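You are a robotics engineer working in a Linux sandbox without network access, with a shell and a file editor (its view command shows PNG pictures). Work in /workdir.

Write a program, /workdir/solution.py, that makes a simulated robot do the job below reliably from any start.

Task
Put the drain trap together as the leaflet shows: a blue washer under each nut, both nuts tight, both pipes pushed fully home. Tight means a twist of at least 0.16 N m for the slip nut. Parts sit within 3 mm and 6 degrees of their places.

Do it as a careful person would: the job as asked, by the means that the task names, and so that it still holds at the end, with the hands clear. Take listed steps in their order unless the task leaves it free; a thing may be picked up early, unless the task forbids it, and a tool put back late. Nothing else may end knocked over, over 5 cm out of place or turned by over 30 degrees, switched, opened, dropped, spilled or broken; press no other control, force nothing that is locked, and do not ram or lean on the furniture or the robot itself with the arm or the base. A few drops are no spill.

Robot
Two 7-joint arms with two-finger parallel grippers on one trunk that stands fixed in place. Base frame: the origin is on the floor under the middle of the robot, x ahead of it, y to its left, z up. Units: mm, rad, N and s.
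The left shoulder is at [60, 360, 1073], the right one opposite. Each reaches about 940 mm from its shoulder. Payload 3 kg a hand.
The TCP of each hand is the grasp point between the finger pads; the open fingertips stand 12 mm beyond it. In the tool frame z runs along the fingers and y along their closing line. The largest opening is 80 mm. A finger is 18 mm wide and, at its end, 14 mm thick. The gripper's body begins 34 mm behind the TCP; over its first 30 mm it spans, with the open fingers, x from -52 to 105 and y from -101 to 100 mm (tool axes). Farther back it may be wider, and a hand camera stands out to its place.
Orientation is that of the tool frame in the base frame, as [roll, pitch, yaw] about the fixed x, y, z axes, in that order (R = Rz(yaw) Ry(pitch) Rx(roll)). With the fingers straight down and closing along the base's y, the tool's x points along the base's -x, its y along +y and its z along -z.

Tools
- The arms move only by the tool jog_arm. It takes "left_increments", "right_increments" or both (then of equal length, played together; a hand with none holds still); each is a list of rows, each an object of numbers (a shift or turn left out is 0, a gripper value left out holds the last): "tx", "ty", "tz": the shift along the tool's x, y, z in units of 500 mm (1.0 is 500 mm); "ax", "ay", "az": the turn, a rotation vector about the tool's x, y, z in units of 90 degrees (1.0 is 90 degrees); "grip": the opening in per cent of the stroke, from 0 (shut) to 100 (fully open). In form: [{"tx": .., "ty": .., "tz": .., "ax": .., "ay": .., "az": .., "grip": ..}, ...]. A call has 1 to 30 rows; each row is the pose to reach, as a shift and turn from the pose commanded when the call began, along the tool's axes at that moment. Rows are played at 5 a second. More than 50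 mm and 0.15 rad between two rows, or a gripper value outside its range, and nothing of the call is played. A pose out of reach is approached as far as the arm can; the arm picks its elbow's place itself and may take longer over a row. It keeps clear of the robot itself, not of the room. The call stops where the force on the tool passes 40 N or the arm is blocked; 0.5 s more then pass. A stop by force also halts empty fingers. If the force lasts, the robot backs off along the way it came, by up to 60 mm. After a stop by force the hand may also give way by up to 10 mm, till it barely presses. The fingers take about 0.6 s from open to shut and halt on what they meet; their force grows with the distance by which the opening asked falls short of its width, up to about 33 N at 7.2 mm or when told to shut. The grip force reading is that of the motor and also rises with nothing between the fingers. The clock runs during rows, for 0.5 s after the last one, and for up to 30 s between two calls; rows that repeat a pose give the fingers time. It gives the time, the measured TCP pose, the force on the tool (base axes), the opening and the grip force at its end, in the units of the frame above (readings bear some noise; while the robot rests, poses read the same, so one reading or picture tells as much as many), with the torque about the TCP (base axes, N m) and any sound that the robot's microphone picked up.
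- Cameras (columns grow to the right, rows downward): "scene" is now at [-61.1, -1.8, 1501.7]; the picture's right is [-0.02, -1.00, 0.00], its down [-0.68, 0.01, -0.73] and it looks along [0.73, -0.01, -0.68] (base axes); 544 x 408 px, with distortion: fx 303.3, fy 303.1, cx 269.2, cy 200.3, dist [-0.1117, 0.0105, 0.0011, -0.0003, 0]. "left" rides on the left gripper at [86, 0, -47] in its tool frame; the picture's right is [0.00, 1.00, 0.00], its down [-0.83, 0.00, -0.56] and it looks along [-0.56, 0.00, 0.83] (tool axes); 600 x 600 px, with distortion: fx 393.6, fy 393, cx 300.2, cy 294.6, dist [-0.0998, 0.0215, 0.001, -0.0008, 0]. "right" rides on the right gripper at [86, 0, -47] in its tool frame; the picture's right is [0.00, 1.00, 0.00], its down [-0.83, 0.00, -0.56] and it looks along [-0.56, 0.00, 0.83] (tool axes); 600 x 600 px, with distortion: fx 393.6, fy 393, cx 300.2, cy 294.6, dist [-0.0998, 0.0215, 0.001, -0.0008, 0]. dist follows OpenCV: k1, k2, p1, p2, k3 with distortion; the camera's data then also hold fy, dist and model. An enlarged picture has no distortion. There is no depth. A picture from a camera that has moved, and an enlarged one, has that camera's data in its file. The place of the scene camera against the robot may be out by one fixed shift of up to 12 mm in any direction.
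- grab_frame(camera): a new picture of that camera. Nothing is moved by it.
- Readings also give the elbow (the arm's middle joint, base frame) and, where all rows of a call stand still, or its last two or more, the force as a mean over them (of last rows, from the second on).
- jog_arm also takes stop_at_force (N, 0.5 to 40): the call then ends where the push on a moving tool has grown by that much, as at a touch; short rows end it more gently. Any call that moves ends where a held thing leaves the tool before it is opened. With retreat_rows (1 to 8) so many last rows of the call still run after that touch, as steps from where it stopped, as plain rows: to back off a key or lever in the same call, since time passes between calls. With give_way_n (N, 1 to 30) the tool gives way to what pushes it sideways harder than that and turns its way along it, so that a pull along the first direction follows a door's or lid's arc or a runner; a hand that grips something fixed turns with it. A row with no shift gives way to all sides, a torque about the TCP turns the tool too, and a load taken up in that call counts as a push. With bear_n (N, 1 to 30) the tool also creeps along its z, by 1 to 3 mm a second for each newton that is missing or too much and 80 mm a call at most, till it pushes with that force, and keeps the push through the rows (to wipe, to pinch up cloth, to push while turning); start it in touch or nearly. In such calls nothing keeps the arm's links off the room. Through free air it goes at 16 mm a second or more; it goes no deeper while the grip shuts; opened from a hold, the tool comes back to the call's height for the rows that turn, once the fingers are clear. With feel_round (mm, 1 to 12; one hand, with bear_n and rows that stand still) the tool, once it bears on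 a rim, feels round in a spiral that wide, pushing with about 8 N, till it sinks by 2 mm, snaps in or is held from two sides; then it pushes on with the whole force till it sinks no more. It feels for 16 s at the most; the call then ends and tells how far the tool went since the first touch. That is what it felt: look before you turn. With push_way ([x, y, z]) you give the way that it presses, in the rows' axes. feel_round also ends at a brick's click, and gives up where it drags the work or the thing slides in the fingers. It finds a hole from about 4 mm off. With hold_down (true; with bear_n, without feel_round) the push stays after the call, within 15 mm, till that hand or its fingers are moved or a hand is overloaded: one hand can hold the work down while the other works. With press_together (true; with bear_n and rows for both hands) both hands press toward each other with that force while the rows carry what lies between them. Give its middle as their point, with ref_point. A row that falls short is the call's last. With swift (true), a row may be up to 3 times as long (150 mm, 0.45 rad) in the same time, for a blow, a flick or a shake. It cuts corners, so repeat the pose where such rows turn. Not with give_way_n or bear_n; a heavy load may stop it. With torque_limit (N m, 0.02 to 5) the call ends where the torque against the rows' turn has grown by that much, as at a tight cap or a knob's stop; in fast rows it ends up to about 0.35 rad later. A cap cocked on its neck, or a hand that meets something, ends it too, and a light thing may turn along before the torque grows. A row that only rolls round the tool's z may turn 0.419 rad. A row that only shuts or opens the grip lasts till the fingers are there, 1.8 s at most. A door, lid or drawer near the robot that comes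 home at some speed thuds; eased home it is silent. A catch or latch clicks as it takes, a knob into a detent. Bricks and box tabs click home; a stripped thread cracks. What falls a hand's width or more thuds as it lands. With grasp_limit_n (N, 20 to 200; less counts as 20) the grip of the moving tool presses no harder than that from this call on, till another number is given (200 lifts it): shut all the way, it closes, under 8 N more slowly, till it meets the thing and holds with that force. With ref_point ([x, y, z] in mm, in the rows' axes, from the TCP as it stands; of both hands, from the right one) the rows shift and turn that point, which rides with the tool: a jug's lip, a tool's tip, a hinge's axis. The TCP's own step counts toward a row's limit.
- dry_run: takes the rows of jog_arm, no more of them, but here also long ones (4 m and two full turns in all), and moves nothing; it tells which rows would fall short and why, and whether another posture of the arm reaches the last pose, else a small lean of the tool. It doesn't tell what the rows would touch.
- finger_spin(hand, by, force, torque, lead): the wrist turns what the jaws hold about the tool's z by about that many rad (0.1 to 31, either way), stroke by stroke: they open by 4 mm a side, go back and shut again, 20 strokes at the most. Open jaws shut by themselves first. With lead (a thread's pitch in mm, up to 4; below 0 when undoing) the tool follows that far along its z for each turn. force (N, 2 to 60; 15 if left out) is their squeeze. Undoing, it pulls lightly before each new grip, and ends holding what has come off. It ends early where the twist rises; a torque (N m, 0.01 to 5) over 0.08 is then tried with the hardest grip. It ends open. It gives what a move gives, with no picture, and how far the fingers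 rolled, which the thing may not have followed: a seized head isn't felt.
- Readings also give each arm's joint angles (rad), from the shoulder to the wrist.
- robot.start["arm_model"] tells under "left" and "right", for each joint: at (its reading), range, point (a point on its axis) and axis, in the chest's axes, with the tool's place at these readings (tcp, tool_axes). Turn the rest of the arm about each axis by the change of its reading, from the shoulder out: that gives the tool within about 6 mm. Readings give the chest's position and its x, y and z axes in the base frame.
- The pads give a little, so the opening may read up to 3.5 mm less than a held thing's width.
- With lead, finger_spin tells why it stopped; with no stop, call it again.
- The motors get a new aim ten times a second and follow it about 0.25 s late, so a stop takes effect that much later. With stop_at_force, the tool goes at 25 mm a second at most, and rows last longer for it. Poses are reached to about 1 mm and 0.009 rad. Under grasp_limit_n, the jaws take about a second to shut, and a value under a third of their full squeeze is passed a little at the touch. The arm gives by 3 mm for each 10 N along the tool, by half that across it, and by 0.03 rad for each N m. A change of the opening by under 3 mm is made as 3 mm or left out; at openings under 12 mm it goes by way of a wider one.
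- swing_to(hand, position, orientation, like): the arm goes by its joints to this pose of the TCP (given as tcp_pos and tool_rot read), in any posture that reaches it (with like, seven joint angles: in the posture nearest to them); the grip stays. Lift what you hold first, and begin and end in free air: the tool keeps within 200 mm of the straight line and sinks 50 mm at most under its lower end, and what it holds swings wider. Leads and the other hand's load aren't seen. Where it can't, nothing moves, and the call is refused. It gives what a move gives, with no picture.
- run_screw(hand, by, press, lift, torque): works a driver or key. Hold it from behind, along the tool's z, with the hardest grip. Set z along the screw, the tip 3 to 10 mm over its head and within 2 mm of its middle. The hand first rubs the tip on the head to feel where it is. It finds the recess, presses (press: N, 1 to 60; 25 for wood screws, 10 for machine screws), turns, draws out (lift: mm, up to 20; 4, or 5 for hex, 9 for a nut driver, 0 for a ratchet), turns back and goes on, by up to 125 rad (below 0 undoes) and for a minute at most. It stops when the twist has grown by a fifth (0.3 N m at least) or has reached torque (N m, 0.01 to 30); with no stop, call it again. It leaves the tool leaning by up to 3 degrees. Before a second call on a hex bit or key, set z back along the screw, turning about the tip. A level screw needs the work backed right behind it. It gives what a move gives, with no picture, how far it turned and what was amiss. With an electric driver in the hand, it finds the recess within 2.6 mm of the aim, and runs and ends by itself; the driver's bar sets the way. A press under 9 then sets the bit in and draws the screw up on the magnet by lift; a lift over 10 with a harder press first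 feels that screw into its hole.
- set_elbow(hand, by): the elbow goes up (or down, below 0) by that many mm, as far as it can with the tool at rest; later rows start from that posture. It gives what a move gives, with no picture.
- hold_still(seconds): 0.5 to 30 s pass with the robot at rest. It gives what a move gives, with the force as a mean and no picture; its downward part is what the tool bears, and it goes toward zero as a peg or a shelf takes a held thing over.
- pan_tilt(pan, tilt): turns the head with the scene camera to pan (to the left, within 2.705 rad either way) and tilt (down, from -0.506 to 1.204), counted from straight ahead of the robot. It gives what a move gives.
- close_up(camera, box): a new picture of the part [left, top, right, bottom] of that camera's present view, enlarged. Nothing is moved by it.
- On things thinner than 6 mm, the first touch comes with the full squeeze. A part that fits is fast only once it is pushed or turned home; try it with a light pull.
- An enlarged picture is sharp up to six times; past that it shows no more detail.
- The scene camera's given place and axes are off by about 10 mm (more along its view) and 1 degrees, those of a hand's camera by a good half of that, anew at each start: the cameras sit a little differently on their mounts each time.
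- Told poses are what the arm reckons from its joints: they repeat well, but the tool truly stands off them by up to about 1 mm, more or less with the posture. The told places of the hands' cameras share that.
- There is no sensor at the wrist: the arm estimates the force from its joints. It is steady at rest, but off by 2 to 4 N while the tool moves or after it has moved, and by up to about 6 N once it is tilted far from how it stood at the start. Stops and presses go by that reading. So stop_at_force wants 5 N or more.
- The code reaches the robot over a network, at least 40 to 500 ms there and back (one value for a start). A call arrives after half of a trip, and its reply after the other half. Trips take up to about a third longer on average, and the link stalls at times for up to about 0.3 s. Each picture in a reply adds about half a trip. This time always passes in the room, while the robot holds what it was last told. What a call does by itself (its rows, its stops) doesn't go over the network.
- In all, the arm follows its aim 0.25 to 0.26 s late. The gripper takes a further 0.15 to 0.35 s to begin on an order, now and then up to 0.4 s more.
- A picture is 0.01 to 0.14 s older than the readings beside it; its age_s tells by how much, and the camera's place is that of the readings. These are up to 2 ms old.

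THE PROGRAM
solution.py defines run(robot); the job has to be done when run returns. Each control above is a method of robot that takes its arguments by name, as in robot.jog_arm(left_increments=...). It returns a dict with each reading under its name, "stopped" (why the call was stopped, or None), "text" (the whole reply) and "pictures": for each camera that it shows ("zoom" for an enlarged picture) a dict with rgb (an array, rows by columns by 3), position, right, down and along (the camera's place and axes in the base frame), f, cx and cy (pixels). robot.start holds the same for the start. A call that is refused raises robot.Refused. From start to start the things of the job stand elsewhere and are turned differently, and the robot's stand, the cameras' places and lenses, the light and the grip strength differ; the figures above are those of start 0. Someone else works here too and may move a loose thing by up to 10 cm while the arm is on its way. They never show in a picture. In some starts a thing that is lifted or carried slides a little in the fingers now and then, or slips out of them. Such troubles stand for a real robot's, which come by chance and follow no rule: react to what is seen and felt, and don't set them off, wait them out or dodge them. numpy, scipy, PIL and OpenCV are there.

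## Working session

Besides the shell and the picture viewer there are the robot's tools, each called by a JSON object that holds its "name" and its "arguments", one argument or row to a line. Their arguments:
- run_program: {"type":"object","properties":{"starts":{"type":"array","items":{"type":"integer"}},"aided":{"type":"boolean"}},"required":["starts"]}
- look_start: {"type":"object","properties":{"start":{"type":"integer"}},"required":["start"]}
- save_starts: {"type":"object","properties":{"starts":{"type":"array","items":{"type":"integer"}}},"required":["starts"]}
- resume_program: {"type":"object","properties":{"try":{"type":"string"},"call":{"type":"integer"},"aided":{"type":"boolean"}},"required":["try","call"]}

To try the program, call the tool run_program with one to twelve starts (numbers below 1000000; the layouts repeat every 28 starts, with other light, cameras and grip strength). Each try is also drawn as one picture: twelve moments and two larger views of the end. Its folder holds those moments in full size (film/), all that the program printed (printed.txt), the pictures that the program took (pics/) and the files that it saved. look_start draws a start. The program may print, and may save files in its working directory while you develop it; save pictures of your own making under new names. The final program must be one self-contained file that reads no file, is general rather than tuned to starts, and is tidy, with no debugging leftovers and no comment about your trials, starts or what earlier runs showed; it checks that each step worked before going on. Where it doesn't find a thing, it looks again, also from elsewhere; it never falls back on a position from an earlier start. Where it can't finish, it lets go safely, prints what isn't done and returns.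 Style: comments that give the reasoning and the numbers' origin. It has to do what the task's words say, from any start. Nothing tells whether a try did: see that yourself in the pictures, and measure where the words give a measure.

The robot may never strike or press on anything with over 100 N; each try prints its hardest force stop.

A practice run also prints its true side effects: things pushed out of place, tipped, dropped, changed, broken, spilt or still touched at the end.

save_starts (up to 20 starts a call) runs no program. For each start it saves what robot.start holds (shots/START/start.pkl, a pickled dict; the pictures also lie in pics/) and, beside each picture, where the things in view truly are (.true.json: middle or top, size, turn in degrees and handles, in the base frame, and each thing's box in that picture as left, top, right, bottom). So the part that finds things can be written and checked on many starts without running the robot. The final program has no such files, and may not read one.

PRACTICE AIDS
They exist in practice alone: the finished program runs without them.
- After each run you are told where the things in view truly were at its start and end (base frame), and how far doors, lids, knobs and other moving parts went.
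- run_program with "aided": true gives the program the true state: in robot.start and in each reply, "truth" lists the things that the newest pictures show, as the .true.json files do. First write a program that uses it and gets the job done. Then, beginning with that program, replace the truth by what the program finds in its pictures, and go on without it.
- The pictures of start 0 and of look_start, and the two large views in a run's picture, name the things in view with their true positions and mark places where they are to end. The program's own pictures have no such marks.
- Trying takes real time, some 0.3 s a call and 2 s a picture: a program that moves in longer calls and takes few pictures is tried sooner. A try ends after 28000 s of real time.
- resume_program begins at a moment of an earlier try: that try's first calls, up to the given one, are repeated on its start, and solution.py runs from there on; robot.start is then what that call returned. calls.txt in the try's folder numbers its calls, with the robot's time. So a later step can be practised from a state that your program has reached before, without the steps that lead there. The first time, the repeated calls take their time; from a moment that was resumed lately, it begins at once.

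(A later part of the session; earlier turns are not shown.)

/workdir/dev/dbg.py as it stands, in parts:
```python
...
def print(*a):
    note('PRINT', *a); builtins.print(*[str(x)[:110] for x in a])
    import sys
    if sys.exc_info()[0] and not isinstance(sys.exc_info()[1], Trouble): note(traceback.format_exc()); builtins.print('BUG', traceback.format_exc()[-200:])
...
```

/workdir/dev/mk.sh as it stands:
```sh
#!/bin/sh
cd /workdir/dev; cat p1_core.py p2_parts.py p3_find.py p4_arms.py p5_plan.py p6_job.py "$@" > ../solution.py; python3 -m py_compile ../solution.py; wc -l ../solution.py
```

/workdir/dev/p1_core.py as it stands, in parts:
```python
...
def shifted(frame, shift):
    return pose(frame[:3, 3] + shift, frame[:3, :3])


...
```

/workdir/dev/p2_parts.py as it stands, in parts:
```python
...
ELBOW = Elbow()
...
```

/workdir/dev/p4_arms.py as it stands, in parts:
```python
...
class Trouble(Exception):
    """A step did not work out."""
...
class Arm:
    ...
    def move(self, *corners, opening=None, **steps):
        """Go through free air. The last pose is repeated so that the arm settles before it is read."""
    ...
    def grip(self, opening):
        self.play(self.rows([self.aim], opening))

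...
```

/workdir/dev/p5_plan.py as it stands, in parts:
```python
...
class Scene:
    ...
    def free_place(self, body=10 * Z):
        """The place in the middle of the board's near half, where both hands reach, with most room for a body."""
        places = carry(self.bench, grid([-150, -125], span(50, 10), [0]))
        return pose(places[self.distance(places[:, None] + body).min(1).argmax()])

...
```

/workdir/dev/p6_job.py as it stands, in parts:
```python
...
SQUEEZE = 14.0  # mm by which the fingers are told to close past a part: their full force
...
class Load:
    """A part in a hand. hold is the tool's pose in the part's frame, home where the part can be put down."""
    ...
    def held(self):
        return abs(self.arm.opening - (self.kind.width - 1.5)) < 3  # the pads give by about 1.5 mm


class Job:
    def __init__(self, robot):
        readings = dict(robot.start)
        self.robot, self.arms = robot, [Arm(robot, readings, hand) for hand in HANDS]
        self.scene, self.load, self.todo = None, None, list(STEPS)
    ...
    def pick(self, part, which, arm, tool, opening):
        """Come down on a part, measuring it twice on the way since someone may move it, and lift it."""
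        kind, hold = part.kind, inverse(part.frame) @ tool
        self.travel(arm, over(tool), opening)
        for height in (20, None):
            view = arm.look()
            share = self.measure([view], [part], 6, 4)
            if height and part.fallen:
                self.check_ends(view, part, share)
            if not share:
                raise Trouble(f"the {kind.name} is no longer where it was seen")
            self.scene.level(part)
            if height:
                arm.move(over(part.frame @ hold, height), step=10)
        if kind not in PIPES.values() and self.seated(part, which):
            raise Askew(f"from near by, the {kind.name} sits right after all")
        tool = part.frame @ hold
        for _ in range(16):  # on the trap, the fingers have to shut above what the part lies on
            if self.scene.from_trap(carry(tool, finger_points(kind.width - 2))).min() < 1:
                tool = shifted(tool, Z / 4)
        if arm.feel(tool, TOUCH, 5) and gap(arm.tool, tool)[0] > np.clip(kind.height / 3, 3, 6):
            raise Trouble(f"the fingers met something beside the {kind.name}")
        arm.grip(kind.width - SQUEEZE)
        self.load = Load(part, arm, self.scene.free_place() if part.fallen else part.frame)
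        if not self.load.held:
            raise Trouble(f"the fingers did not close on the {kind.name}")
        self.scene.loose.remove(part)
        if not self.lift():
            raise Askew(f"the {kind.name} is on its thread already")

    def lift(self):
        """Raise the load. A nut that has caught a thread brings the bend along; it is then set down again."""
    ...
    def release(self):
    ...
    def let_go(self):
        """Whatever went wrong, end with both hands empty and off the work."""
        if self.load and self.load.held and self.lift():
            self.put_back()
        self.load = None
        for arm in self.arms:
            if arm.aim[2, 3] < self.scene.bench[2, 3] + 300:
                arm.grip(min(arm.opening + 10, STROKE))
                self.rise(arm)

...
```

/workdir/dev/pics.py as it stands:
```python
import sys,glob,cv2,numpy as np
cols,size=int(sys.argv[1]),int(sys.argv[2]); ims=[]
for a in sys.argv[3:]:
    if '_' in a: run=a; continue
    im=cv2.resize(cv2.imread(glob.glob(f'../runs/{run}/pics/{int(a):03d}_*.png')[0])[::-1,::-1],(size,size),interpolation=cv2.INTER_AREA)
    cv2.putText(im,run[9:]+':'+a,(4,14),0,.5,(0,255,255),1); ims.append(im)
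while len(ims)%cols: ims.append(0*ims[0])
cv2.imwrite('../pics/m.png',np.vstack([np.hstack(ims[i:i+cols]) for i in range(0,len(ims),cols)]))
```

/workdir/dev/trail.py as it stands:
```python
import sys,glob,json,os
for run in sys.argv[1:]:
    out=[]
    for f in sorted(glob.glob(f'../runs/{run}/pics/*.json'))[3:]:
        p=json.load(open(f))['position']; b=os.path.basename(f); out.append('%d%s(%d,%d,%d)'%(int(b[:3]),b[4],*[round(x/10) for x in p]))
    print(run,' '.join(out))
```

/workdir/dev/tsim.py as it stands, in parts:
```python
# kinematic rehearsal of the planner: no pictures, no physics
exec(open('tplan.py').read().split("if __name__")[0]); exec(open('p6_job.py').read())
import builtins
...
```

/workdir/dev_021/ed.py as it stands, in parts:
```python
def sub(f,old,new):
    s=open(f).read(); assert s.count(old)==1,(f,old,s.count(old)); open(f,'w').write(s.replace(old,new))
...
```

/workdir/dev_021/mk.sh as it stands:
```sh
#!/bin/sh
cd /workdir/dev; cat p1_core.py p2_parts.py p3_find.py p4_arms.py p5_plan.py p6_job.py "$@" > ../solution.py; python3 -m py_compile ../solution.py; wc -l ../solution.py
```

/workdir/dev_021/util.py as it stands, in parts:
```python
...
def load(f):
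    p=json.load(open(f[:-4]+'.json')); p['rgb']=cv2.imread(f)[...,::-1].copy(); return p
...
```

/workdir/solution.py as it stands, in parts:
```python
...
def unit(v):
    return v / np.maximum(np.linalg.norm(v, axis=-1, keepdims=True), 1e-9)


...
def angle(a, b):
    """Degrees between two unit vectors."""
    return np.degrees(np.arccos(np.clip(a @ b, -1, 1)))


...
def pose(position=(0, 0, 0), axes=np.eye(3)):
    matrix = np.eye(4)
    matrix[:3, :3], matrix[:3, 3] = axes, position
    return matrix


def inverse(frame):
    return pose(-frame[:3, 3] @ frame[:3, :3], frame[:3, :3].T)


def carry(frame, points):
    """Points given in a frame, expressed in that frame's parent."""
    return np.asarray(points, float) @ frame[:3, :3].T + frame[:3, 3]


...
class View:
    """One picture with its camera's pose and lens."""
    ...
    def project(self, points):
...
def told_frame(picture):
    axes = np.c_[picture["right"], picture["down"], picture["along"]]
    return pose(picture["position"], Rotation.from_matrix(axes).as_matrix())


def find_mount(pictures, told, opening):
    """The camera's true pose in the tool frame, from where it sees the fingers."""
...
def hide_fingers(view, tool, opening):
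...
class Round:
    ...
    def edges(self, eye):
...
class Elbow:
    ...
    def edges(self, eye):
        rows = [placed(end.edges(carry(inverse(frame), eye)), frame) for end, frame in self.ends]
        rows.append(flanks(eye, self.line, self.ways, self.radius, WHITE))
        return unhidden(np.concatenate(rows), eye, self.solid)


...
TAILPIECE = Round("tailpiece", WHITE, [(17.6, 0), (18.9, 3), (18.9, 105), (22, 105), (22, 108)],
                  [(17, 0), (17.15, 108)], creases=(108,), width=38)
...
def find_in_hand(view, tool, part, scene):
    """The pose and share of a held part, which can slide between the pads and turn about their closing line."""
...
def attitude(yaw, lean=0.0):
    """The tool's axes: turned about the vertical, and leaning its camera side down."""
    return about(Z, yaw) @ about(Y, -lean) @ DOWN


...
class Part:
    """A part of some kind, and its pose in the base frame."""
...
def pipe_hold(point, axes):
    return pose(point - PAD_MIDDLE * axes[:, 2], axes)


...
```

```bash
cd /workdir/dev; cat > t106.py <<'E'
import json,glob,sys
exec(open('../solution.py').read())
np.set_printoptions(precision=2,suppress=True,linewidth=200)
run='../runs/032_start106/pics/'
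def pic(n):
    f=glob.glob(run+'%03d_left.json'%n)[0]; p=json.load(open(f)); p['rgb']=cv2.imread(f[:-4]+'png')[...,::-1]; return p
told=pose([86,0,-47],np.c_[[0,1,0],unit(np.array([-.83,0,-.56])),unit(np.array([-.56,0,.83]))])
mount,share=find_mount([pic(n) for n in (3,8,12)],told,79.9); print(mount,share)
def view(n):
    p=pic(n); tool=told_frame(p)@inverse(told); v=View(p,tool@mount); hide_fingers(v,tool,36.5); return v,tool
hold=pipe_hold(85*Z,attitude(0,20)); ims=[]
class S: parts=[]
for n in (230,234,236,238):
    v,tool=view(n); part=Part(TAILPIECE,tool@inverse(hold))
    fr,sh=find_in_hand(v,tool,part,S); hold=inverse(fr)@tool
    print(n,sh,hold[:3,3],angle(hold[:3,2],-Z),angle(tool[:3,2],-Z))
    im=np.ascontiguousarray(pic(n)['rgb'][...,::-1])
    for q in v.project(carry(fr,TAILPIECE.edges(carry(inverse(fr),v.eye))[:,0])): cv2.circle(im,tuple(int(x) for x in q),1,(0,0,255),-1)
    ims.append(im[::-1,::-1])
cv2.imwrite('../pics/m.png',np.vstack([np.hstack(ims[:2]),np.hstack(ims[2:])]))
E
OMP_NUM_THREADS=1 python3 t106.py
```

```text
Traceback (most recent call last):
  File "/workdir/dev/t106.py", line 8, in <module>
    mount,share=find_mount([pic(n) for n in (3,8,12)],told,79.9); print(mount,share)
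                            ~~~^^^
  File "/workdir/dev/t106.py", line 6, in pic
    f=glob.glob(run+'%03d_left.json'%n)[0]; p=json.load(open(f)); p['rgb']=cv2.imread(f[:-4]+'png')[...,::-1]; return p
      ~~~~~~~~~~~~~~~~~~~~~~~~~~~~~~~~~^^^
IndexError: list index out of range
```

View /workdir/pics/m.png

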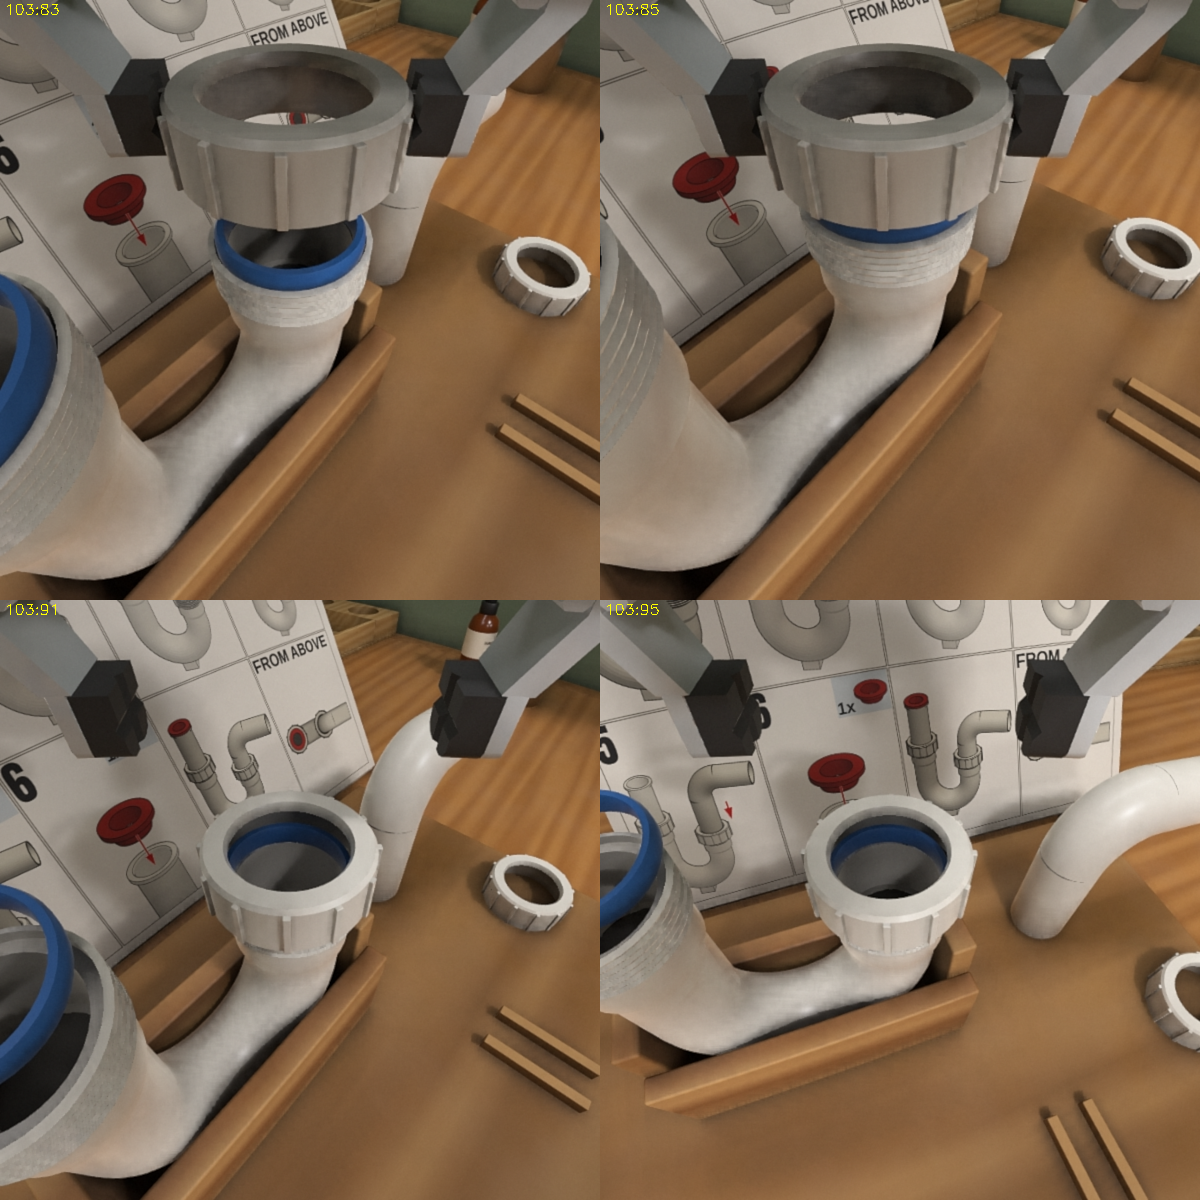

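```bash
cd /workdir/dev; python3 trail.py 032_start106 | cut -c1-200; sed -i "s/for n in (3,8,12)\]/for n in [int(f.split('\/')[-1][:3]) for f in sorted(glob.glob(run+'*_left.json'))[1:4]]]/" t106.py; OMP_NUM_THREADS=1 python3 t106.py
```

```text
032_start106 3l(54,25,119) 4r(54,-25,119) 8l(64,40,119) 9r(64,-40,119) 12r(73,-46,114) 14l(73,28,115) 19r(59,-22,88) 22r(59,-22,85) 27r(59,-22,88) 30r(72,-17,98) 33r(72,-17,96) 35r(72,-17,94) 41r(72,-
[[  0.    -0.83  -0.56  78.58]
 [  1.     0.    -0.     1.13]
 [  0.    -0.56   0.83 -44.21]
 [  0.     0.     0.     1.  ]] 0.9425287356321839
230 0.9375 [-1.42  0.09 88.56] 20.252889651778585 20.128911560488653
234 0.8083233532934131 [ 8.32 -0.05 99.34] 5.629783143147633 20.51634492048386
236 0.8263473053892215 [ 8.42  0.01 99.33] 5.686193264216532 6.149180857054863
238 0.7664670658682635 [ 8.42  0.01 99.32] 5.686608268573899 6.161687309273963
```

View /workdir/pics/m.png

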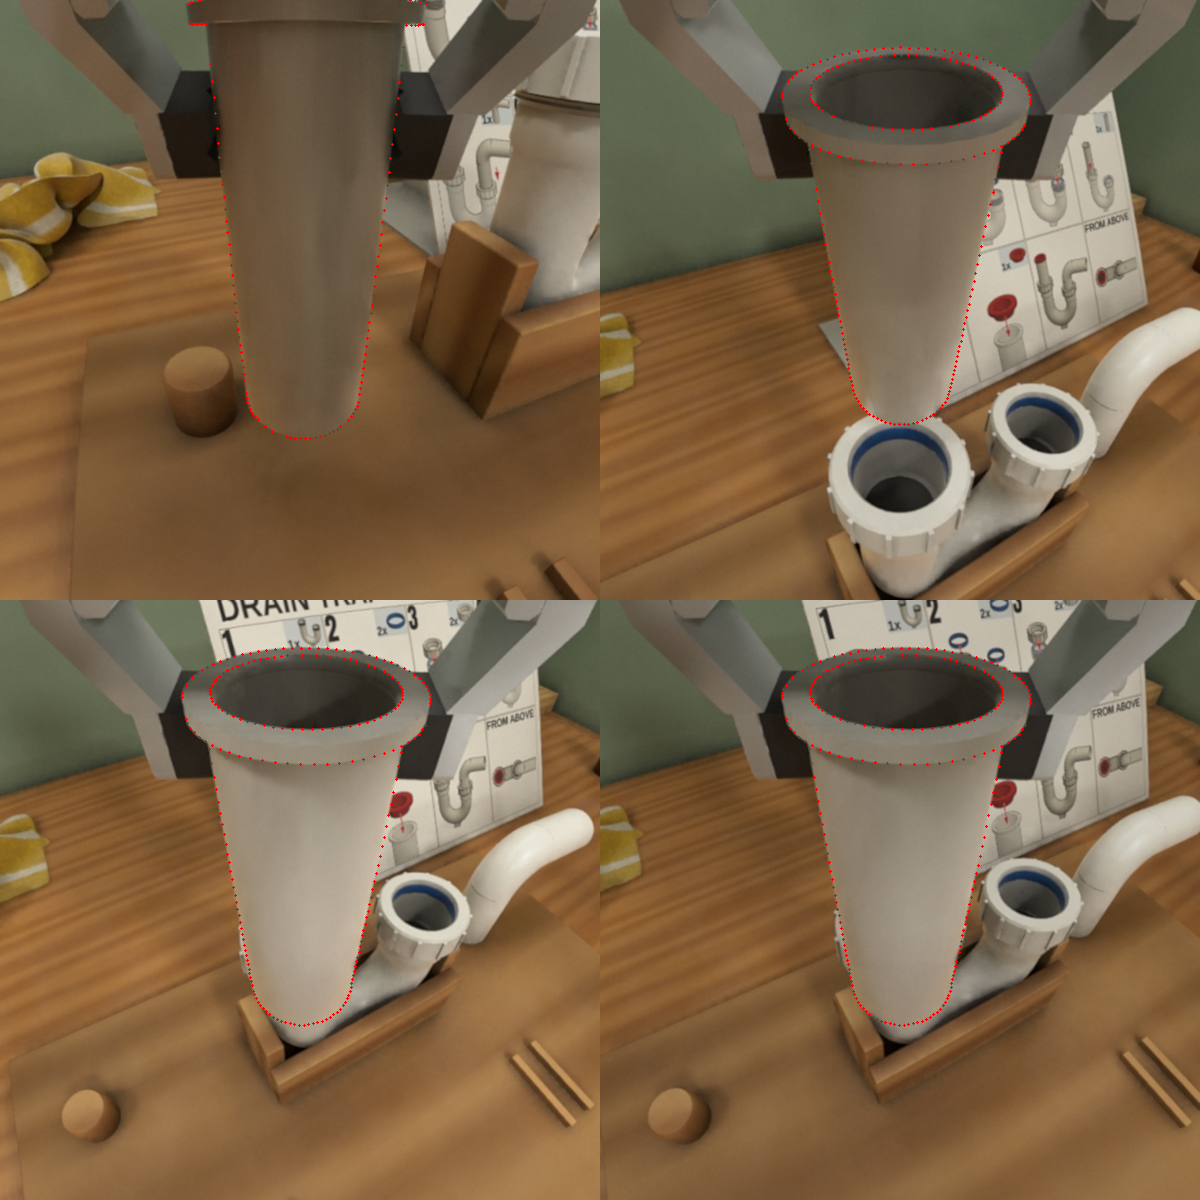

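```bash
cd /workdir/dev; cat ../runs/032_start108/printed.txt; python3 trail.py 032_start108 | tr ' ' '\n' | tail -50 | tr '\n' ' '; echo; cat x_inj.py; cat ed.py
```

```text
the right hand did not get through: stopped in row 5 (right hand): the held thing left the tool; the commanded pose is now the measured one
the outlet elbow is not in the fingers
The trap is together.
91l(73,14,98) 95l(71,10,99) 97l(71,10,96) 133l(71,10,98) 137l(64,-7,86) 139l(64,-7,83) 143l(64,-7,86) 147l(70,18,100) 149l(70,18,98) 151l(70,18,96) 156l(70,18,100) 160l(74,9,101) 162l(74,9,98) 196l(74,9,101) 199l(62,41,89) 201l(62,41,86) 206l(62,41,89) 209l(70,19,106) 211l(70,20,104) 213l(70,19,102) 219l(70,19,103) 223r(80,-21,93) 225r(81,-21,90) 229r(81,-21,92) 236r(54,-11,118) 238l(54,34,118) 240r(73,-26,114) 242l(73,49,115) 246r(77,-20,93) 248r(78,-20,90) 252r(78,-20,93) 256r(54,-11,118) 258l(54,34,118) 260r(73,-26,114) 263l(73,49,114) 266r(78,-20,93) 268r(78,-20,90) 272r(78,-20,93) 277r(79,-8,105) 279r(79,-8,103) 281r(79,-8,102) 286r(78,-8,102) 291l(54,17,88) 293l(54,17,84) 297l(54,17,87) 300l(71,19,109) 302l(71,19,107) 304l(71,19,105) 309l(71,19,109) 313r(78,-9,100) 
# practice only: let a part fall once on its way, to exercise the recovery
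_travel=Job.travel
def _xtravel(self,arm,tool,opening=None):
    if not hasattr(self,'xs'):
        self.rng=np.random.default_rng(int(self.robot.start['pictures']['left']['rgb'].astype(int).sum()))
        self.xs=[ELBOW]+[TAILPIECE][:int(self.rng.integers(3)==0)]
    L=self.load
    if L and L.kind in self.xs and traceback.extract_stack()[-2].name=='lower':
        self.xs.remove(L.kind); self.make_room(arm,tool)
        tools=arm.route(self.scene.way(arm,tool,arm.opening,L.skin))[:28]; k=min(self.rng.integers(3,11 if L.kind is ELBOW else 16),len(tools))
        note('DROP',L.kind.name,k,len(tools))
        arm.play(arm.rows(tools[:max(k-3,0)])+arm.rows(tools[max(k-3,0):k],L.kind.width+6)); arm.grip(L.kind.width+8); self.robot.hold_still(seconds=2)
        raise Trouble('(let fall on purpose: '+L.kind.name+')')
    return _travel(self,arm,tool,opening)
Job.travel=_xtravel
def sub(f,old,new):
    s=open(f).read(); assert s.count(old)==1,(f,old,s.count(old)); open(f,'w').write(s.replace(old,new))
def cut(f,a,b,new):
    s=open(f).read(); i=s.index(a); j=s.index(b,i) if b else len(s); open(f,'w').write(s[:i]+new+s[j:])
```

```bash
cd /workdir/dev; python3 pics.py 3 400 032_start108 225 229 246 252 266 272; python3 - <<'E'
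from ed import *
sub('p6_job.py','''        return abs(self.arm.opening - (self.kind.width - 1.5)) < 3  # the pads give by about 1.5 mm
''','''        return abs(self.arm.opening - (self.kind.width - 1.5)) < 3  # the pads give by about 1.5 mm

    @property
    def hangs(self):
        """Whether it is between the fingers at all, if only by their tips."""
        return -SQUEEZE + 2 < self.arm.opening - self.kind.width < 1.5
''')
sub('p6_job.py','''        self.load = Load(part, arm, self.scene.free_place() if part.fallen else part.frame)
        if not self.load.held:
            raise Trouble(f"the fingers did not close on the {kind.name}")
        self.scene.loose.remove(part)
''','''        load = Load(part, arm, self.scene.free_place() if part.fallen else part.frame)
        if not load.held:
            raise Trouble(f"the fingers did not close on the {kind.name}")
        self.load = load
        self.scene.loose.remove(part)
''')
sub('p6_job.py','if self.load and self.load.held and self.lift():','if self.load and self.load.hangs and self.lift():')
E
grep -n "self.load\b.*held\|\.held" p6_job.py; grep -h "not in the fingers" -B3 ../runs/*/log.txt | grep -o " o [0-9.]* [0-9.]*\|PRINT.*" | tail -60
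```

```text
153:        if not load.held:
212:        if not self.held_the_right_way() or grasp.goal is None:
243:        if not load.held:
293:            if not taken.held:
300:        return self.held_the_right_way() and not more
```

View /workdir/pics/m.png

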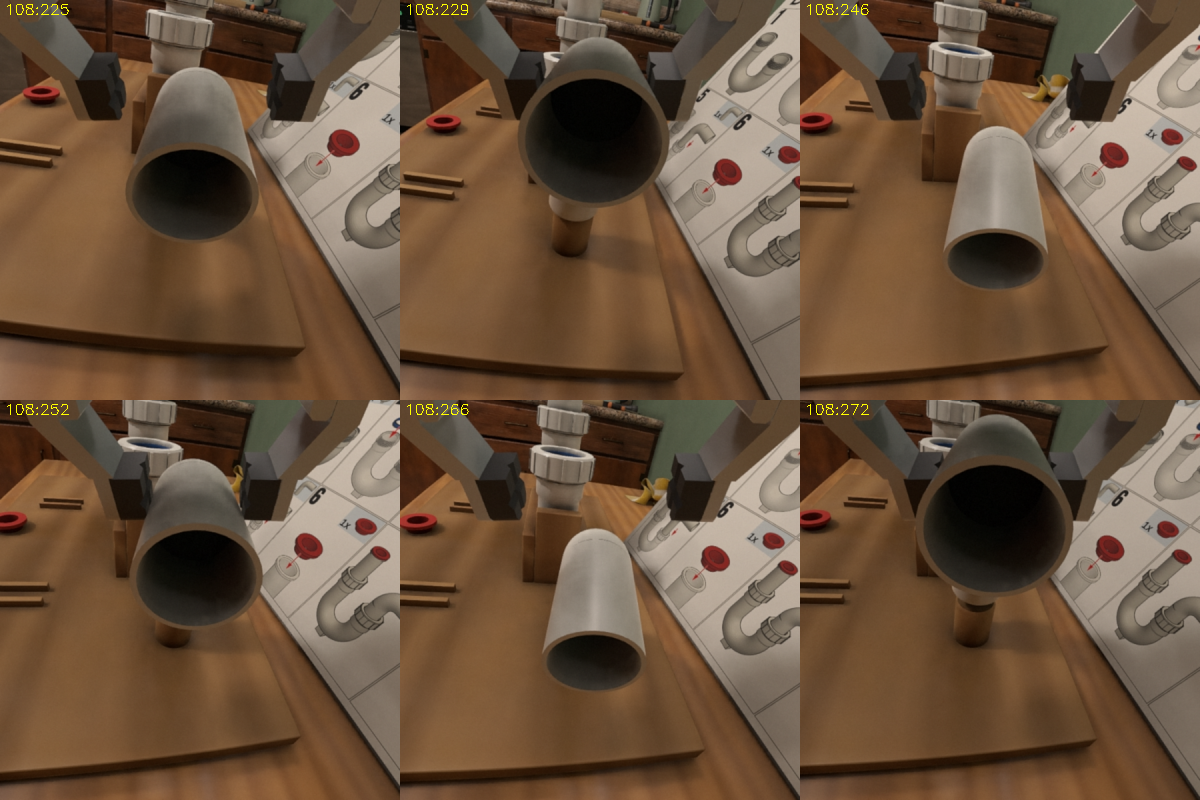

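```bash
cd /workdir/dev; python3 - <<'E'
from ed import *
sub('p6_job.py','''    def hangs(self):
        """Whether it is between the fingers at all, if only by their tips."""
        return -SQUEEZE + 2 < self.arm.opening - self.kind.width < 1.5
''','''    def dangles(self):
        """Whether it has slid until the fingertips alone keep it, past its widest place."""
        return not self.held and 2 - SQUEEZE < self.arm.opening - self.kind.width < 0
''')
sub('p6_job.py','if self.load and self.load.hangs and self.lift():','if self.load and (self.load.dangles or (self.load.held and self.lift())):')
E
cat > x_tip.py <<'E'
# practice only: take the elbow by the fingertips
_lift=Job.lift; _offs=[17,19,21,23]
def _xlift(self):
    L=self.load
    if traceback.extract_stack()[-2].name=='pick':
        if not _offs:
            self.release(); self.failures[self.todo[0]]=99; raise Trouble('end of test')
        a=L.arm; a.grip(50); a.move(shifted(a.aim,(_offs.pop(0)-6)*Z)); a.grip(24)
    return _lift(self)
Job.lift=_xlift
STEPS=[("fit",ELBOW,"low")]
E
./mk.sh dbg.py x_tip.py
```

```text
2060 ../solution.py
```

{"name": "run_program", "arguments": {
  "starts": [108,0],
  "aided": true
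}}

```text
start 108: the program ran to its end; ended at 70 s after 40 calls; force stops 0; side effects: none; picture: runs/038_start108/film.png
truly, at the start (base frame, mm): slip washer middle [668.0, 225.0, 770.0], turned -90.0 degrees; slip washer middle [668.0, 5.0, 770.0], turned -90.0 degrees; flanged tailpiece middle [714.0, 415.0, 794.0], turned 99.0 degrees; outlet elbow middle [813.0, -85.0, 815.0], turned -90.0 degrees; flange washer middle [619.0, 144.0, 764.0], turned -36.0 degrees; slip nut middle [605.0, 298.0, 768.0], turned 15.0 degrees; slip nut middle [720.0, -110.0, 768.0], turned 5.0 degrees; trap bend middle [793.0, 115.0, 832.0], turned -90.0 degrees
truly, at the end (base frame, mm): slip washer middle [668.0, 225.0, 770.0], turned -90.0 degrees; slip washer middle [668.0, 5.0, 770.0], turned -90.0 degrees; flanged tailpiece middle [714.0, 415.0, 794.0], turned 99.0 degrees; outlet elbow middle [794.0, 27.0, 901.0], turned -90.0 degrees; flange washer middle [619.0, 144.0, 764.0], turned -36.0 degrees; slip nut middle [605.0, 298.0, 768.0], turned 15.0 degrees; slip nut middle [720.0, -110.0, 768.0], turned 5.0 degrees
The trap is together.

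start 0: the program ran to its end; ended at 76 s after 40 calls; force stops 0; side effects: none; picture: runs/038_start0/film.png
truly, at the start (base frame, mm): slip washer middle [668.0, 125.0, 770.0], turned -90.0 degrees; slip washer middle [668.0, -95.0, 770.0], turned -90.0 degrees; flanged tailpiece middle [844.0, 198.0, 812.0], turned -80.0 degrees; outlet elbow middle [813.0, -185.0, 815.0], turned -90.0 degrees; flange washer middle [607.0, 224.0, 764.0], turned 95.0 degrees; slip nut middle [678.0, 225.0, 768.0], turned -90.0 degrees; slip nut middle [738.0, -182.0, 768.0], turned -122.0 degrees; trap bend middle [793.0, 15.0, 832.0], turned -90.0 degrees
truly, at the end (base frame, mm): slip washer middle [668.0, 125.0, 770.0], turned -90.0 degrees; slip washer middle [668.0, -95.0, 770.0], turned -90.0 degrees; flanged tailpiece middle [844.0, 198.0, 812.0], turned -80.0 degrees; outlet elbow middle [793.0, -73.0, 901.0], turned -90.0 degrees; flange washer middle [607.0, 224.0, 764.0], turned 95.0 degrees; slip nut middle [678.0, 225.0, 768.0], turned -90.0 degrees; slip nut middle [738.0, -182.0, 768.0], turned -122.0 degrees
The trap is together.
```

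```bash
cd /workdir/dev; grep -h "_xlift" ../runs/038_start0/log.txt | cut -c1-230; cat > x_tip.py <<'E'
# practice only: take the elbow by the fingertips
_lift=Job.lift; _offs=[13,14.5,16,17.5]
def _xlift(self):
    L=self.load
    if traceback.extract_stack()[-2].name=='pick':
        if not _offs:
            self.release(); self.failures[self.todo[0]]=99; raise Trouble('end of test')
        a=L.arm; a.grip(50); a.move(shifted(a.aim,_offs.pop(0)*Z)); a.grip(24)
    return _lift(self)
Job.lift=_xlift
def _no(self,w): raise Trouble('(still firm)')
Job.insert=_no
STEPS=[("fit",ELBOW,"low")]
E
./mk.sh dbg.py x_tip.py
```

```text
  20 36.5 take/pick/_xlift/grip r  [813.1, -210.6, 855.5] y89.5 t18.2 F [0.0, -0.9, 0.7] T [0.1, -0.03, 0.1] E [365.1, -345.0, 1188.8] o 49.7 0.0  
  21 37.5 take/pick/_xlift/move r  [813.8, -210.4, 866.1] y89.5 t18.2 F [0.4, -2.4, -0.1] T [0.23, 0.03, 0.04] E [363.0, -344.9, 1193.9] o 49.7 0.1  
  22 38.7 take/pick/_xlift/grip r  [813.8, -210.5, 866.2] y89.5 t18.2 F [0.3, -2.6, -0.2] T [0.21, -0.01, 0.04] E [363.0, -344.9, 1193.9] o 36.4 33.3  
  23 40.4 pick/_xlift/lift/move r  [813.4, -210.6, 916.6] y89.5 t18.2 F [0.9, -1.8, -0.8] T [0.09, 0.0, -0.03] E [354.1, -345.8, 1214.9] o 36.4 33.1  
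2062 ../solution.py
```

{"name": "run_program", "arguments": {
  "starts": [108,0],
  "aided": true
}}

```text
start 108: the program ran to its end; ended at 222 s after 118 calls; force stops 0; side effects: none; picture: runs/039_start108/film.png
truly, at the start (base frame, mm): slip washer middle [668.0, 225.0, 770.0], turned -90.0 degrees; slip washer middle [668.0, 5.0, 770.0], turned -90.0 degrees; flanged tailpiece middle [714.0, 415.0, 794.0], turned 99.0 degrees; outlet elbow middle [813.0, -85.0, 815.0], turned -90.0 degrees; flange washer middle [619.0, 144.0, 764.0], turned -36.0 degrees; slip nut middle [605.0, 298.0, 768.0], turned 15.0 degrees; slip nut middle [720.0, -110.0, 768.0], turned 5.0 degrees; trap bend middle [793.0, 115.0, 832.0], turned -90.0 degrees
truly, at the end (base frame, mm): slip washer middle [668.0, 225.0, 770.0], turned -90.0 degrees; slip washer middle [668.0, 5.0, 770.0], turned -90.0 degrees; flanged tailpiece middle [714.0, 415.0, 794.0], turned 99.0 degrees; outlet elbow middle [815.0, -41.0, 777.0], turned -30.0 degrees; flange washer middle [619.0, 144.0, 764.0], turned -36.0 degrees; slip nut middle [605.0, 298.0, 768.0], turned 15.0 degrees; slip nut middle [720.0, -110.0, 768.0], turned 5.0 degrees
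the right hand did not get through: stopped in row 4 (right hand): the held thing left the tool; the commanded
the outlet elbow is not in the fingers
the outlet elbow is not in the fingers
the outlet elbow is not in the fingers
end of test
Giving up: 10 attempts failed
Not done: fit the outlet elbow at the low mouth

start 0: the program ran to its end; ended at 264 s after 140 calls; force stops 0; side effects: none; picture: runs/039_start0/film.png
truly, at the start (base frame, mm): slip washer middle [668.0, 125.0, 770.0], turned -90.0 degrees; slip washer middle [668.0, -95.0, 770.0], turned -90.0 degrees; flanged tailpiece middle [844.0, 198.0, 812.0], turned -80.0 degrees; outlet elbow middle [813.0, -185.0, 815.0], turned -90.0 degrees; flange washer middle [607.0, 224.0, 764.0], turned 95.0 degrees; slip nut middle [678.0, 225.0, 768.0], turned -90.0 degrees; slip nut middle [738.0, -182.0, 768.0], turned -122.0 degrees; trap bend middle [793.0, 15.0, 832.0], turned -90.0 degrees
truly, at the end (base frame, mm): slip washer middle [668.0, 125.0, 770.0], turned -90.0 degrees; slip washer middle [668.0, -95.0, 770.0], turned -90.0 degrees; flanged tailpiece middle [844.0, 198.0, 812.0], turned -80.0 degrees; outlet elbow middle [813.0, -185.0, 815.0], turned -90.0 degrees; flange washer middle [607.0, 224.0, 764.0], turned 95.0 degrees; slip nut middle [678.0, 225.0, 768.0], turned -90.0 degrees; slip nut middle [738.0, -182.0, 768.0], turned -122.0 degrees
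(still firm)
(still firm)
(still firm)
the outlet elbow is not in the fingers
end of test
Giving up: 10 attempts failed
Not done: fit the outlet elbow at the low mouth
```

```bash
cd /workdir/dev; for r in 108 0; do grep -h "_xlift/lift\|let_go\|PRINT\|TRUE outlet\|put_back" ../runs/039_start$r/log.txt | sed 's/ T \[.*E \[[^]]*\]//' | cut -c1-190; echo; done
```

```text
      TRUE outlet elbow [813.0, -85.0, 815.0] yaw -90.0 tilt 3 [753.0, 876.0]
      TRUE outlet elbow [815.0, -85.0, 815.0] yaw -89.0 tilt 3 [754.0, 876.0]
  23 36.8 pick/_xlift/lift/move r  [812.8, -109.8, 912.7] y90.7 t20.5 F [1.6, 0.3, 0.3] o 24.1 0.0 STOP stopped in row 4 (right hand): the held thing left the tool; the commanded pose is now
PRINT the right hand did not get through: stopped in row 4 (right hand): the held thing left the tool; the commanded pose is now the measured one
  24 38.0 _attempt2/attempt/let_go/grip r  [812.8, -109.7, 913.0] y90.7 t20.5 F [1.7, 0.3, 0.3] o 34.1 0.1  
  25 39.6 attempt/let_go/rise/move r  [804.7, -109.5, 961.6] y90.7 t20.5 F [1.7, -0.9, 0.4] o 34.1 0.1  
      TRUE outlet elbow [814.0, -85.0, 815.0] yaw -88.0 tilt 3 [753.0, 876.0]
  44 73.4 pick/_xlift/lift/move r  [812.5, -110.3, 919.6] y90.6 t18.3 F [1.1, 0.7, -0.3] o 32.5 36.7  
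      TRUE outlet elbow [820.0, -85.0, 862.0] yaw -89.0 tilt 8 [799.0, 925.0]
PRINT the outlet elbow is not in the fingers
  48 79.8 let_go/put_back/travel/move r  [804.4, -110.2, 903.8] y90.6 t18.4 F [2.7, 1.5, 0.7] o 31.6 41.6  
      TRUE outlet elbow [814.0, -78.0, 850.0] yaw -88.0 tilt 16 [779.0, 922.0]
  49 80.8 attempt/let_go/put_back/feel r {'stop_at_force': 7.0} [804.5, -109.3, 895.3] y90.6 t18.5 F [0.9, -0.1, 1.2] o 22.1 0.2 STOP stopped in row 4 (right hand): the held thing left the t
      TRUE outlet elbow [808.0, -43.0, 777.0] yaw -36.0 tilt 90 [758.0, 796.0]
  50 81.8 let_go/put_back/release/grip r  [804.8, -108.9, 895.3] y90.6 t18.5 F [1.9, 0.7, 1.5] o 70.4 0.0  
  51 83.4 put_back/release/rise/move r  [796.5, -109.4, 943.7] y90.6 t18.5 F [2.2, 0.4, -0.9] o 70.4 0.1  
  52 84.6 _attempt2/attempt/let_go/grip r  [796.5, -109.3, 943.7] y90.6 t18.5 F [2.2, 0.4, -1.0] o 80.0 0.1  
  53 86.2 attempt/let_go/rise/move r  [788.5, -109.4, 992.8] y90.6 t18.5 F [2.2, 1.0, 0.3] o 80.0 0.1  
      TRUE outlet elbow [814.0, -42.0, 779.0] yaw -35.0 tilt 94 [757.0, 802.0]
  72 126.2 pick/_xlift/lift/move r  [820.2, -100.5, 851.4] y144.3 t10.1 F [0.9, -0.1, -0.1] o 25.2 0.1  
      TRUE outlet elbow [814.0, -42.0, 779.0] yaw -36.0 tilt 93 [757.0, 802.0]
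PRINT the outlet elbow is not in the fingers
  74 127.5 _attempt2/attempt/let_go/grip r  [820.3, -100.4, 852.4] y144.3 t10.2 F [1.2, 0.3, -1.2] o 35.2 0.0  
  75 129.2 attempt/let_go/rise/move r  [815.0, -107.5, 900.2] y144.3 t10.2 F [2.6, -0.7, -0.1] o 35.2 0.0  
      TRUE outlet elbow [814.0, -42.0, 779.0] yaw -36.0 tilt 94 [757.0, 802.0]
      TRUE outlet elbow [816.0, -41.0, 777.0] yaw -30.0 tilt 90 [758.0, 796.0]
  94 168.9 pick/_xlift/lift/move r  [824.9, -98.5, 846.8] y144.2 t13.3 F [1.6, 1.2, -0.7] o 22.8 0.0  
      TRUE outlet elbow [815.0, -41.0, 777.0] yaw -30.0 tilt 90 [758.0, 796.0]
PRINT the outlet elbow is not in the fingers
  96 170.2 _attempt2/attempt/let_go/grip r  [824.9, -98.3, 846.8] y144.2 t13.3 F [1.6, 1.2, -0.8] o 32.8 0.1  
  97 171.8 attempt/let_go/rise/move r  [818.0, -107.7, 894.4] y144.2 t13.3 F [1.6, 0.8, -1.0] o 32.8 0.2  
PRINT end of test
PRINT Giving up: 10 attempts failed
  115 210.4 let_go/grip r  [827.2, -103.6, 828.3] y149.6 t9.7 F [1.9, 0.7, -1.2] o 80.0 0.0  
  116 211.9 let_go/rise/move r  [823.3, -111.0, 877.2] y149.6 t9.8 F [1.1, -0.1, -0.3] o 80.0 0.1  
PRINT Not done: fit the outlet elbow at the low mouth

      TRUE outlet elbow [813.0, -185.0, 815.0] yaw -90.0 tilt 3 [753.0, 876.0]
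  23 40.9 pick/_xlift/lift/move r  [813.5, -209.9, 918.0] y89.7 t18.3 F [1.5, -1.0, -1.0] o 35.3 33.1  
      TRUE outlet elbow [813.0, -185.0, 864.0] yaw -90.0 tilt 3 [803.0, 926.0]
PRINT (still firm)
  25 44.3 let_go/_xlift/lift/move r  [814.1, -209.9, 969.1] y89.7 t18.3 F [1.6, -1.0, -0.7] o 35.3 33.5  
      TRUE outlet elbow [813.0, -185.0, 915.0] yaw -90.0 tilt 3 [854.0, 976.0]
      TRUE outlet elbow [813.0, -186.0, 914.0] yaw -90.0 tilt 3 [853.0, 975.0]
  28 50.2 let_go/put_back/travel/move r  [813.6, -210.2, 917.7] y89.7 t18.3 F [0.4, -0.5, 0.3] o 35.3 33.2  
      TRUE outlet elbow [813.0, -186.0, 864.0] yaw -90.0 tilt 3 [803.0, 925.0]
  29 54.7 attempt/let_go/put_back/feel r {'stop_at_force': 7.0} [814.4, -210.2, 868.2] y89.8 t18.3 F [0.8, -0.4, 5.8] o 35.3 32.8  
      TRUE outlet elbow [813.0, -185.0, 815.0] yaw -90.0 tilt 4 [753.0, 876.0]
  30 55.9 let_go/put_back/release/grip r  [814.3, -210.3, 866.2] y89.8 t18.3 F [1.7, 0.0, 2.5] o 70.2 0.0  
  31 57.5 put_back/release/rise/move r  [814.6, -209.7, 915.7] y89.7 t18.4 F [1.9, -1.2, 0.2] o 70.2 0.1  
  32 58.6 _attempt2/attempt/let_go/grip r  [814.7, -209.9, 916.1] y89.8 t18.3 F [1.7, -1.1, 0.2] o 79.9 0.1  
  33 60.2 attempt/let_go/rise/move r  [815.3, -209.7, 966.6] y89.8 t18.3 F [1.8, -1.1, -0.2] o 79.9 0.0  
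      TRUE outlet elbow [814.0, -185.0, 815.0] yaw -90.0 tilt 3 [753.0, 876.0]
  52 95.9 pick/_xlift/lift/move r  [813.5, -209.7, 920.0] y89.8 t18.4 F [1.3, -0.6, -0.1] o 34.4 32.7  
PRINT (still firm)
  54 99.0 let_go/_xlift/lift/move r  [813.5, -210.5, 970.1] y89.8 t18.4 F [0.9, -0.7, -1.2] o 34.4 32.8  
      TRUE outlet elbow [814.0, -185.0, 914.0] yaw -90.0 tilt 3 [854.0, 975.0]
  57 104.9 let_go/put_back/travel/move r  [814.7, -210.1, 920.1] y89.9 t18.8 F [1.8, -0.3, -0.1] o 34.4 33.0  
      TRUE outlet elbow [814.0, -185.0, 864.0] yaw -90.0 tilt 3 [803.0, 925.0]
  58 109.4 attempt/let_go/put_back/feel r {'stop_at_force': 7.0} [814.0, -210.6, 870.3] y90.1 t18.9 F [-0.1, -0.5, 5.1] o 34.2 32.9  
      TRUE outlet elbow [814.0, -185.0, 815.0] yaw -90.0 tilt 4 [753.0, 876.0]
  59 111.2 let_go/put_back/release/grip r  [813.9, -210.6, 870.4] y89.9 t18.8 F [1.1, -0.6, 1.6] o 70.2 0.1  
  60 112.9 put_back/release/rise/move r  [814.5, -210.2, 918.3] y89.9 t18.8 F [1.5, 0.1, 0.4] o 70.2 0.1  
  61 114.0 _attempt2/attempt/let_go/grip r  [814.5, -210.2, 918.3] y89.9 t18.8 F [1.5, 0.1, 0.4] o 79.9 0.0  
  62 115.7 attempt/let_go/rise/move r  [815.4, -210.5, 967.9] y89.9 t18.8 F [1.9, -1.4, 0.1] o 79.9 0.1  
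  81 150.1 pick/_xlift/lift/move r  [814.2, -209.6, 921.7] y89.8 t18.4 F [0.4, -1.3, -0.6] o 34.0 32.8  
      TRUE outlet elbow [814.0, -184.0, 865.0] yaw -90.0 tilt 3 [804.0, 926.0]
PRINT (still firm)
  83 154.5 let_go/_xlift/lift/move r  [814.5, -210.2, 971.1] y89.8 t18.4 F [-0.2, -1.8, -0.2] o 33.8 33.0  
      TRUE outlet elbow [814.0, -185.0, 915.0] yaw -90.0 tilt 3 [854.0, 975.0]
  86 160.4 let_go/put_back/travel/move r  [813.9, -209.7, 921.1] y89.9 t18.8 F [2.8, -2.0, 0.9] o 33.8 33.0  
      TRUE outlet elbow [813.0, -185.0, 865.0] yaw -90.0 tilt 3 [804.0, 926.0]
  87 164.8 attempt/let_go/put_back/feel r {'stop_at_force': 7.0} [814.3, -210.5, 870.8] y90.0 t18.8 F [-0.1, -2.7, 6.2] o 33.8 32.8  
  88 166.7 let_go/put_back/release/grip r  [814.1, -210.5, 870.8] y89.9 t18.8 F [1.0, -1.4, 1.6] o 69.8 0.0  
  89 168.3 put_back/release/rise/move r  [814.1, -210.0, 918.8] y89.9 t18.8 F [0.2, -2.2, -0.2] o 69.8 0.1  
  90 169.4 _attempt2/attempt/let_go/grip r  [814.1, -210.0, 918.7] y89.9 t18.8 F [0.3, -2.2, -0.2] o 79.9 0.1  
  91 171.0 attempt/let_go/rise/move r  [814.5, -210.1, 968.1] y89.9 t18.8 F [1.3, -1.9, 0.6] o 79.9 0.1  
  110 205.0 pick/_xlift/lift/move r  [813.7, -210.4, 923.2] y89.8 t18.4 F [0.5, -1.0, -1.2] o 32.8 29.8  
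PRINT the outlet elbow is not in the fingers
  114 210.9 let_go/put_back/travel/move r  [815.0, -210.3, 906.5] y89.8 t18.4 F [0.8, -1.7, 0.2] o 32.8 29.2  
      TRUE outlet elbow [814.0, -186.0, 847.0] yaw -90.0 tilt 3 [786.0, 908.0]
  115 214.4 attempt/let_go/put_back/feel r {'stop_at_force': 7.0} [814.7, -210.1, 873.4] y89.9 t18.4 F [0.6, -0.9, 2.4] o 32.6 29.4 STOP stopped in row 14 (right hand): the force on the tool
  116 215.9 let_go/put_back/release/grip r  [814.6, -210.1, 873.4] y89.9 t18.4 F [1.2, -1.5, 1.8] o 69.7 0.1  
  117 217.5 put_back/release/rise/move r  [815.1, -209.9, 923.1] y89.9 t18.4 F [1.8, -0.8, -0.9] o 69.7 0.0  
  118 218.8 _attempt2/attempt/let_go/grip r  [815.1, -209.9, 923.0] y89.9 t18.4 F [1.7, -0.9, -1.0] o 79.6 0.0  
  119 220.5 attempt/let_go/rise/move r  [815.7, -210.1, 973.8] y89.9 t18.4 F [1.2, -1.9, 0.6] o 79.6 0.1  
PRINT end of test
PRINT Giving up: 10 attempts failed
  137 253.6 let_go/grip r  [815.4, -210.1, 906.1] y89.9 t18.3 F [-0.4, -0.8, -0.2] o 79.7 0.1  
  138 255.2 let_go/rise/move r  [815.6, -209.7, 955.9] y89.9 t18.3 F [1.1, -0.9, 0.0] o 79.7 0.0  
PRINT Not done: fit the outlet elbow at the low mouth
```

```bash
cd /workdir/dev; sed -i 's/not self.held and 2 - SQUEEZE </not self.held and 3 - SQUEEZE </' p6_job.py; ./mk.sh; cp ../solution.py clean_v3.py; diff clean_v2.py clean_v3.py; awk 'length>120' ../solution.py; grep -n "open(\|truth\|pickle" ../solution.py
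```

```text
1957 ../solution.py
1350a1351,1355
>     @property
>     def dangles(self):
>         """Whether it has slid until the fingertips alone keep it, past its widest place."""
>         return not self.held and 3 - SQUEEZE < self.arm.opening - self.kind.width < 0
> 
1549,1550c1554,1555
<         self.load = Load(part, arm, self.scene.free_place() if part.fallen else part.frame)
<         if not self.load.held:
---
>         load = Load(part, arm, self.scene.free_place() if part.fallen else part.frame)
>         if not load.held:
1551a1557
>         self.load = load
1637c1643
<         if self.load and self.load.held and self.lift():
---
>         if self.load and (self.load.dangles or (self.load.held and self.lift())):
1082:        def in_the_open(tool):
1091:        first, last = in_the_open(arm.aim), in_the_open(end)
```

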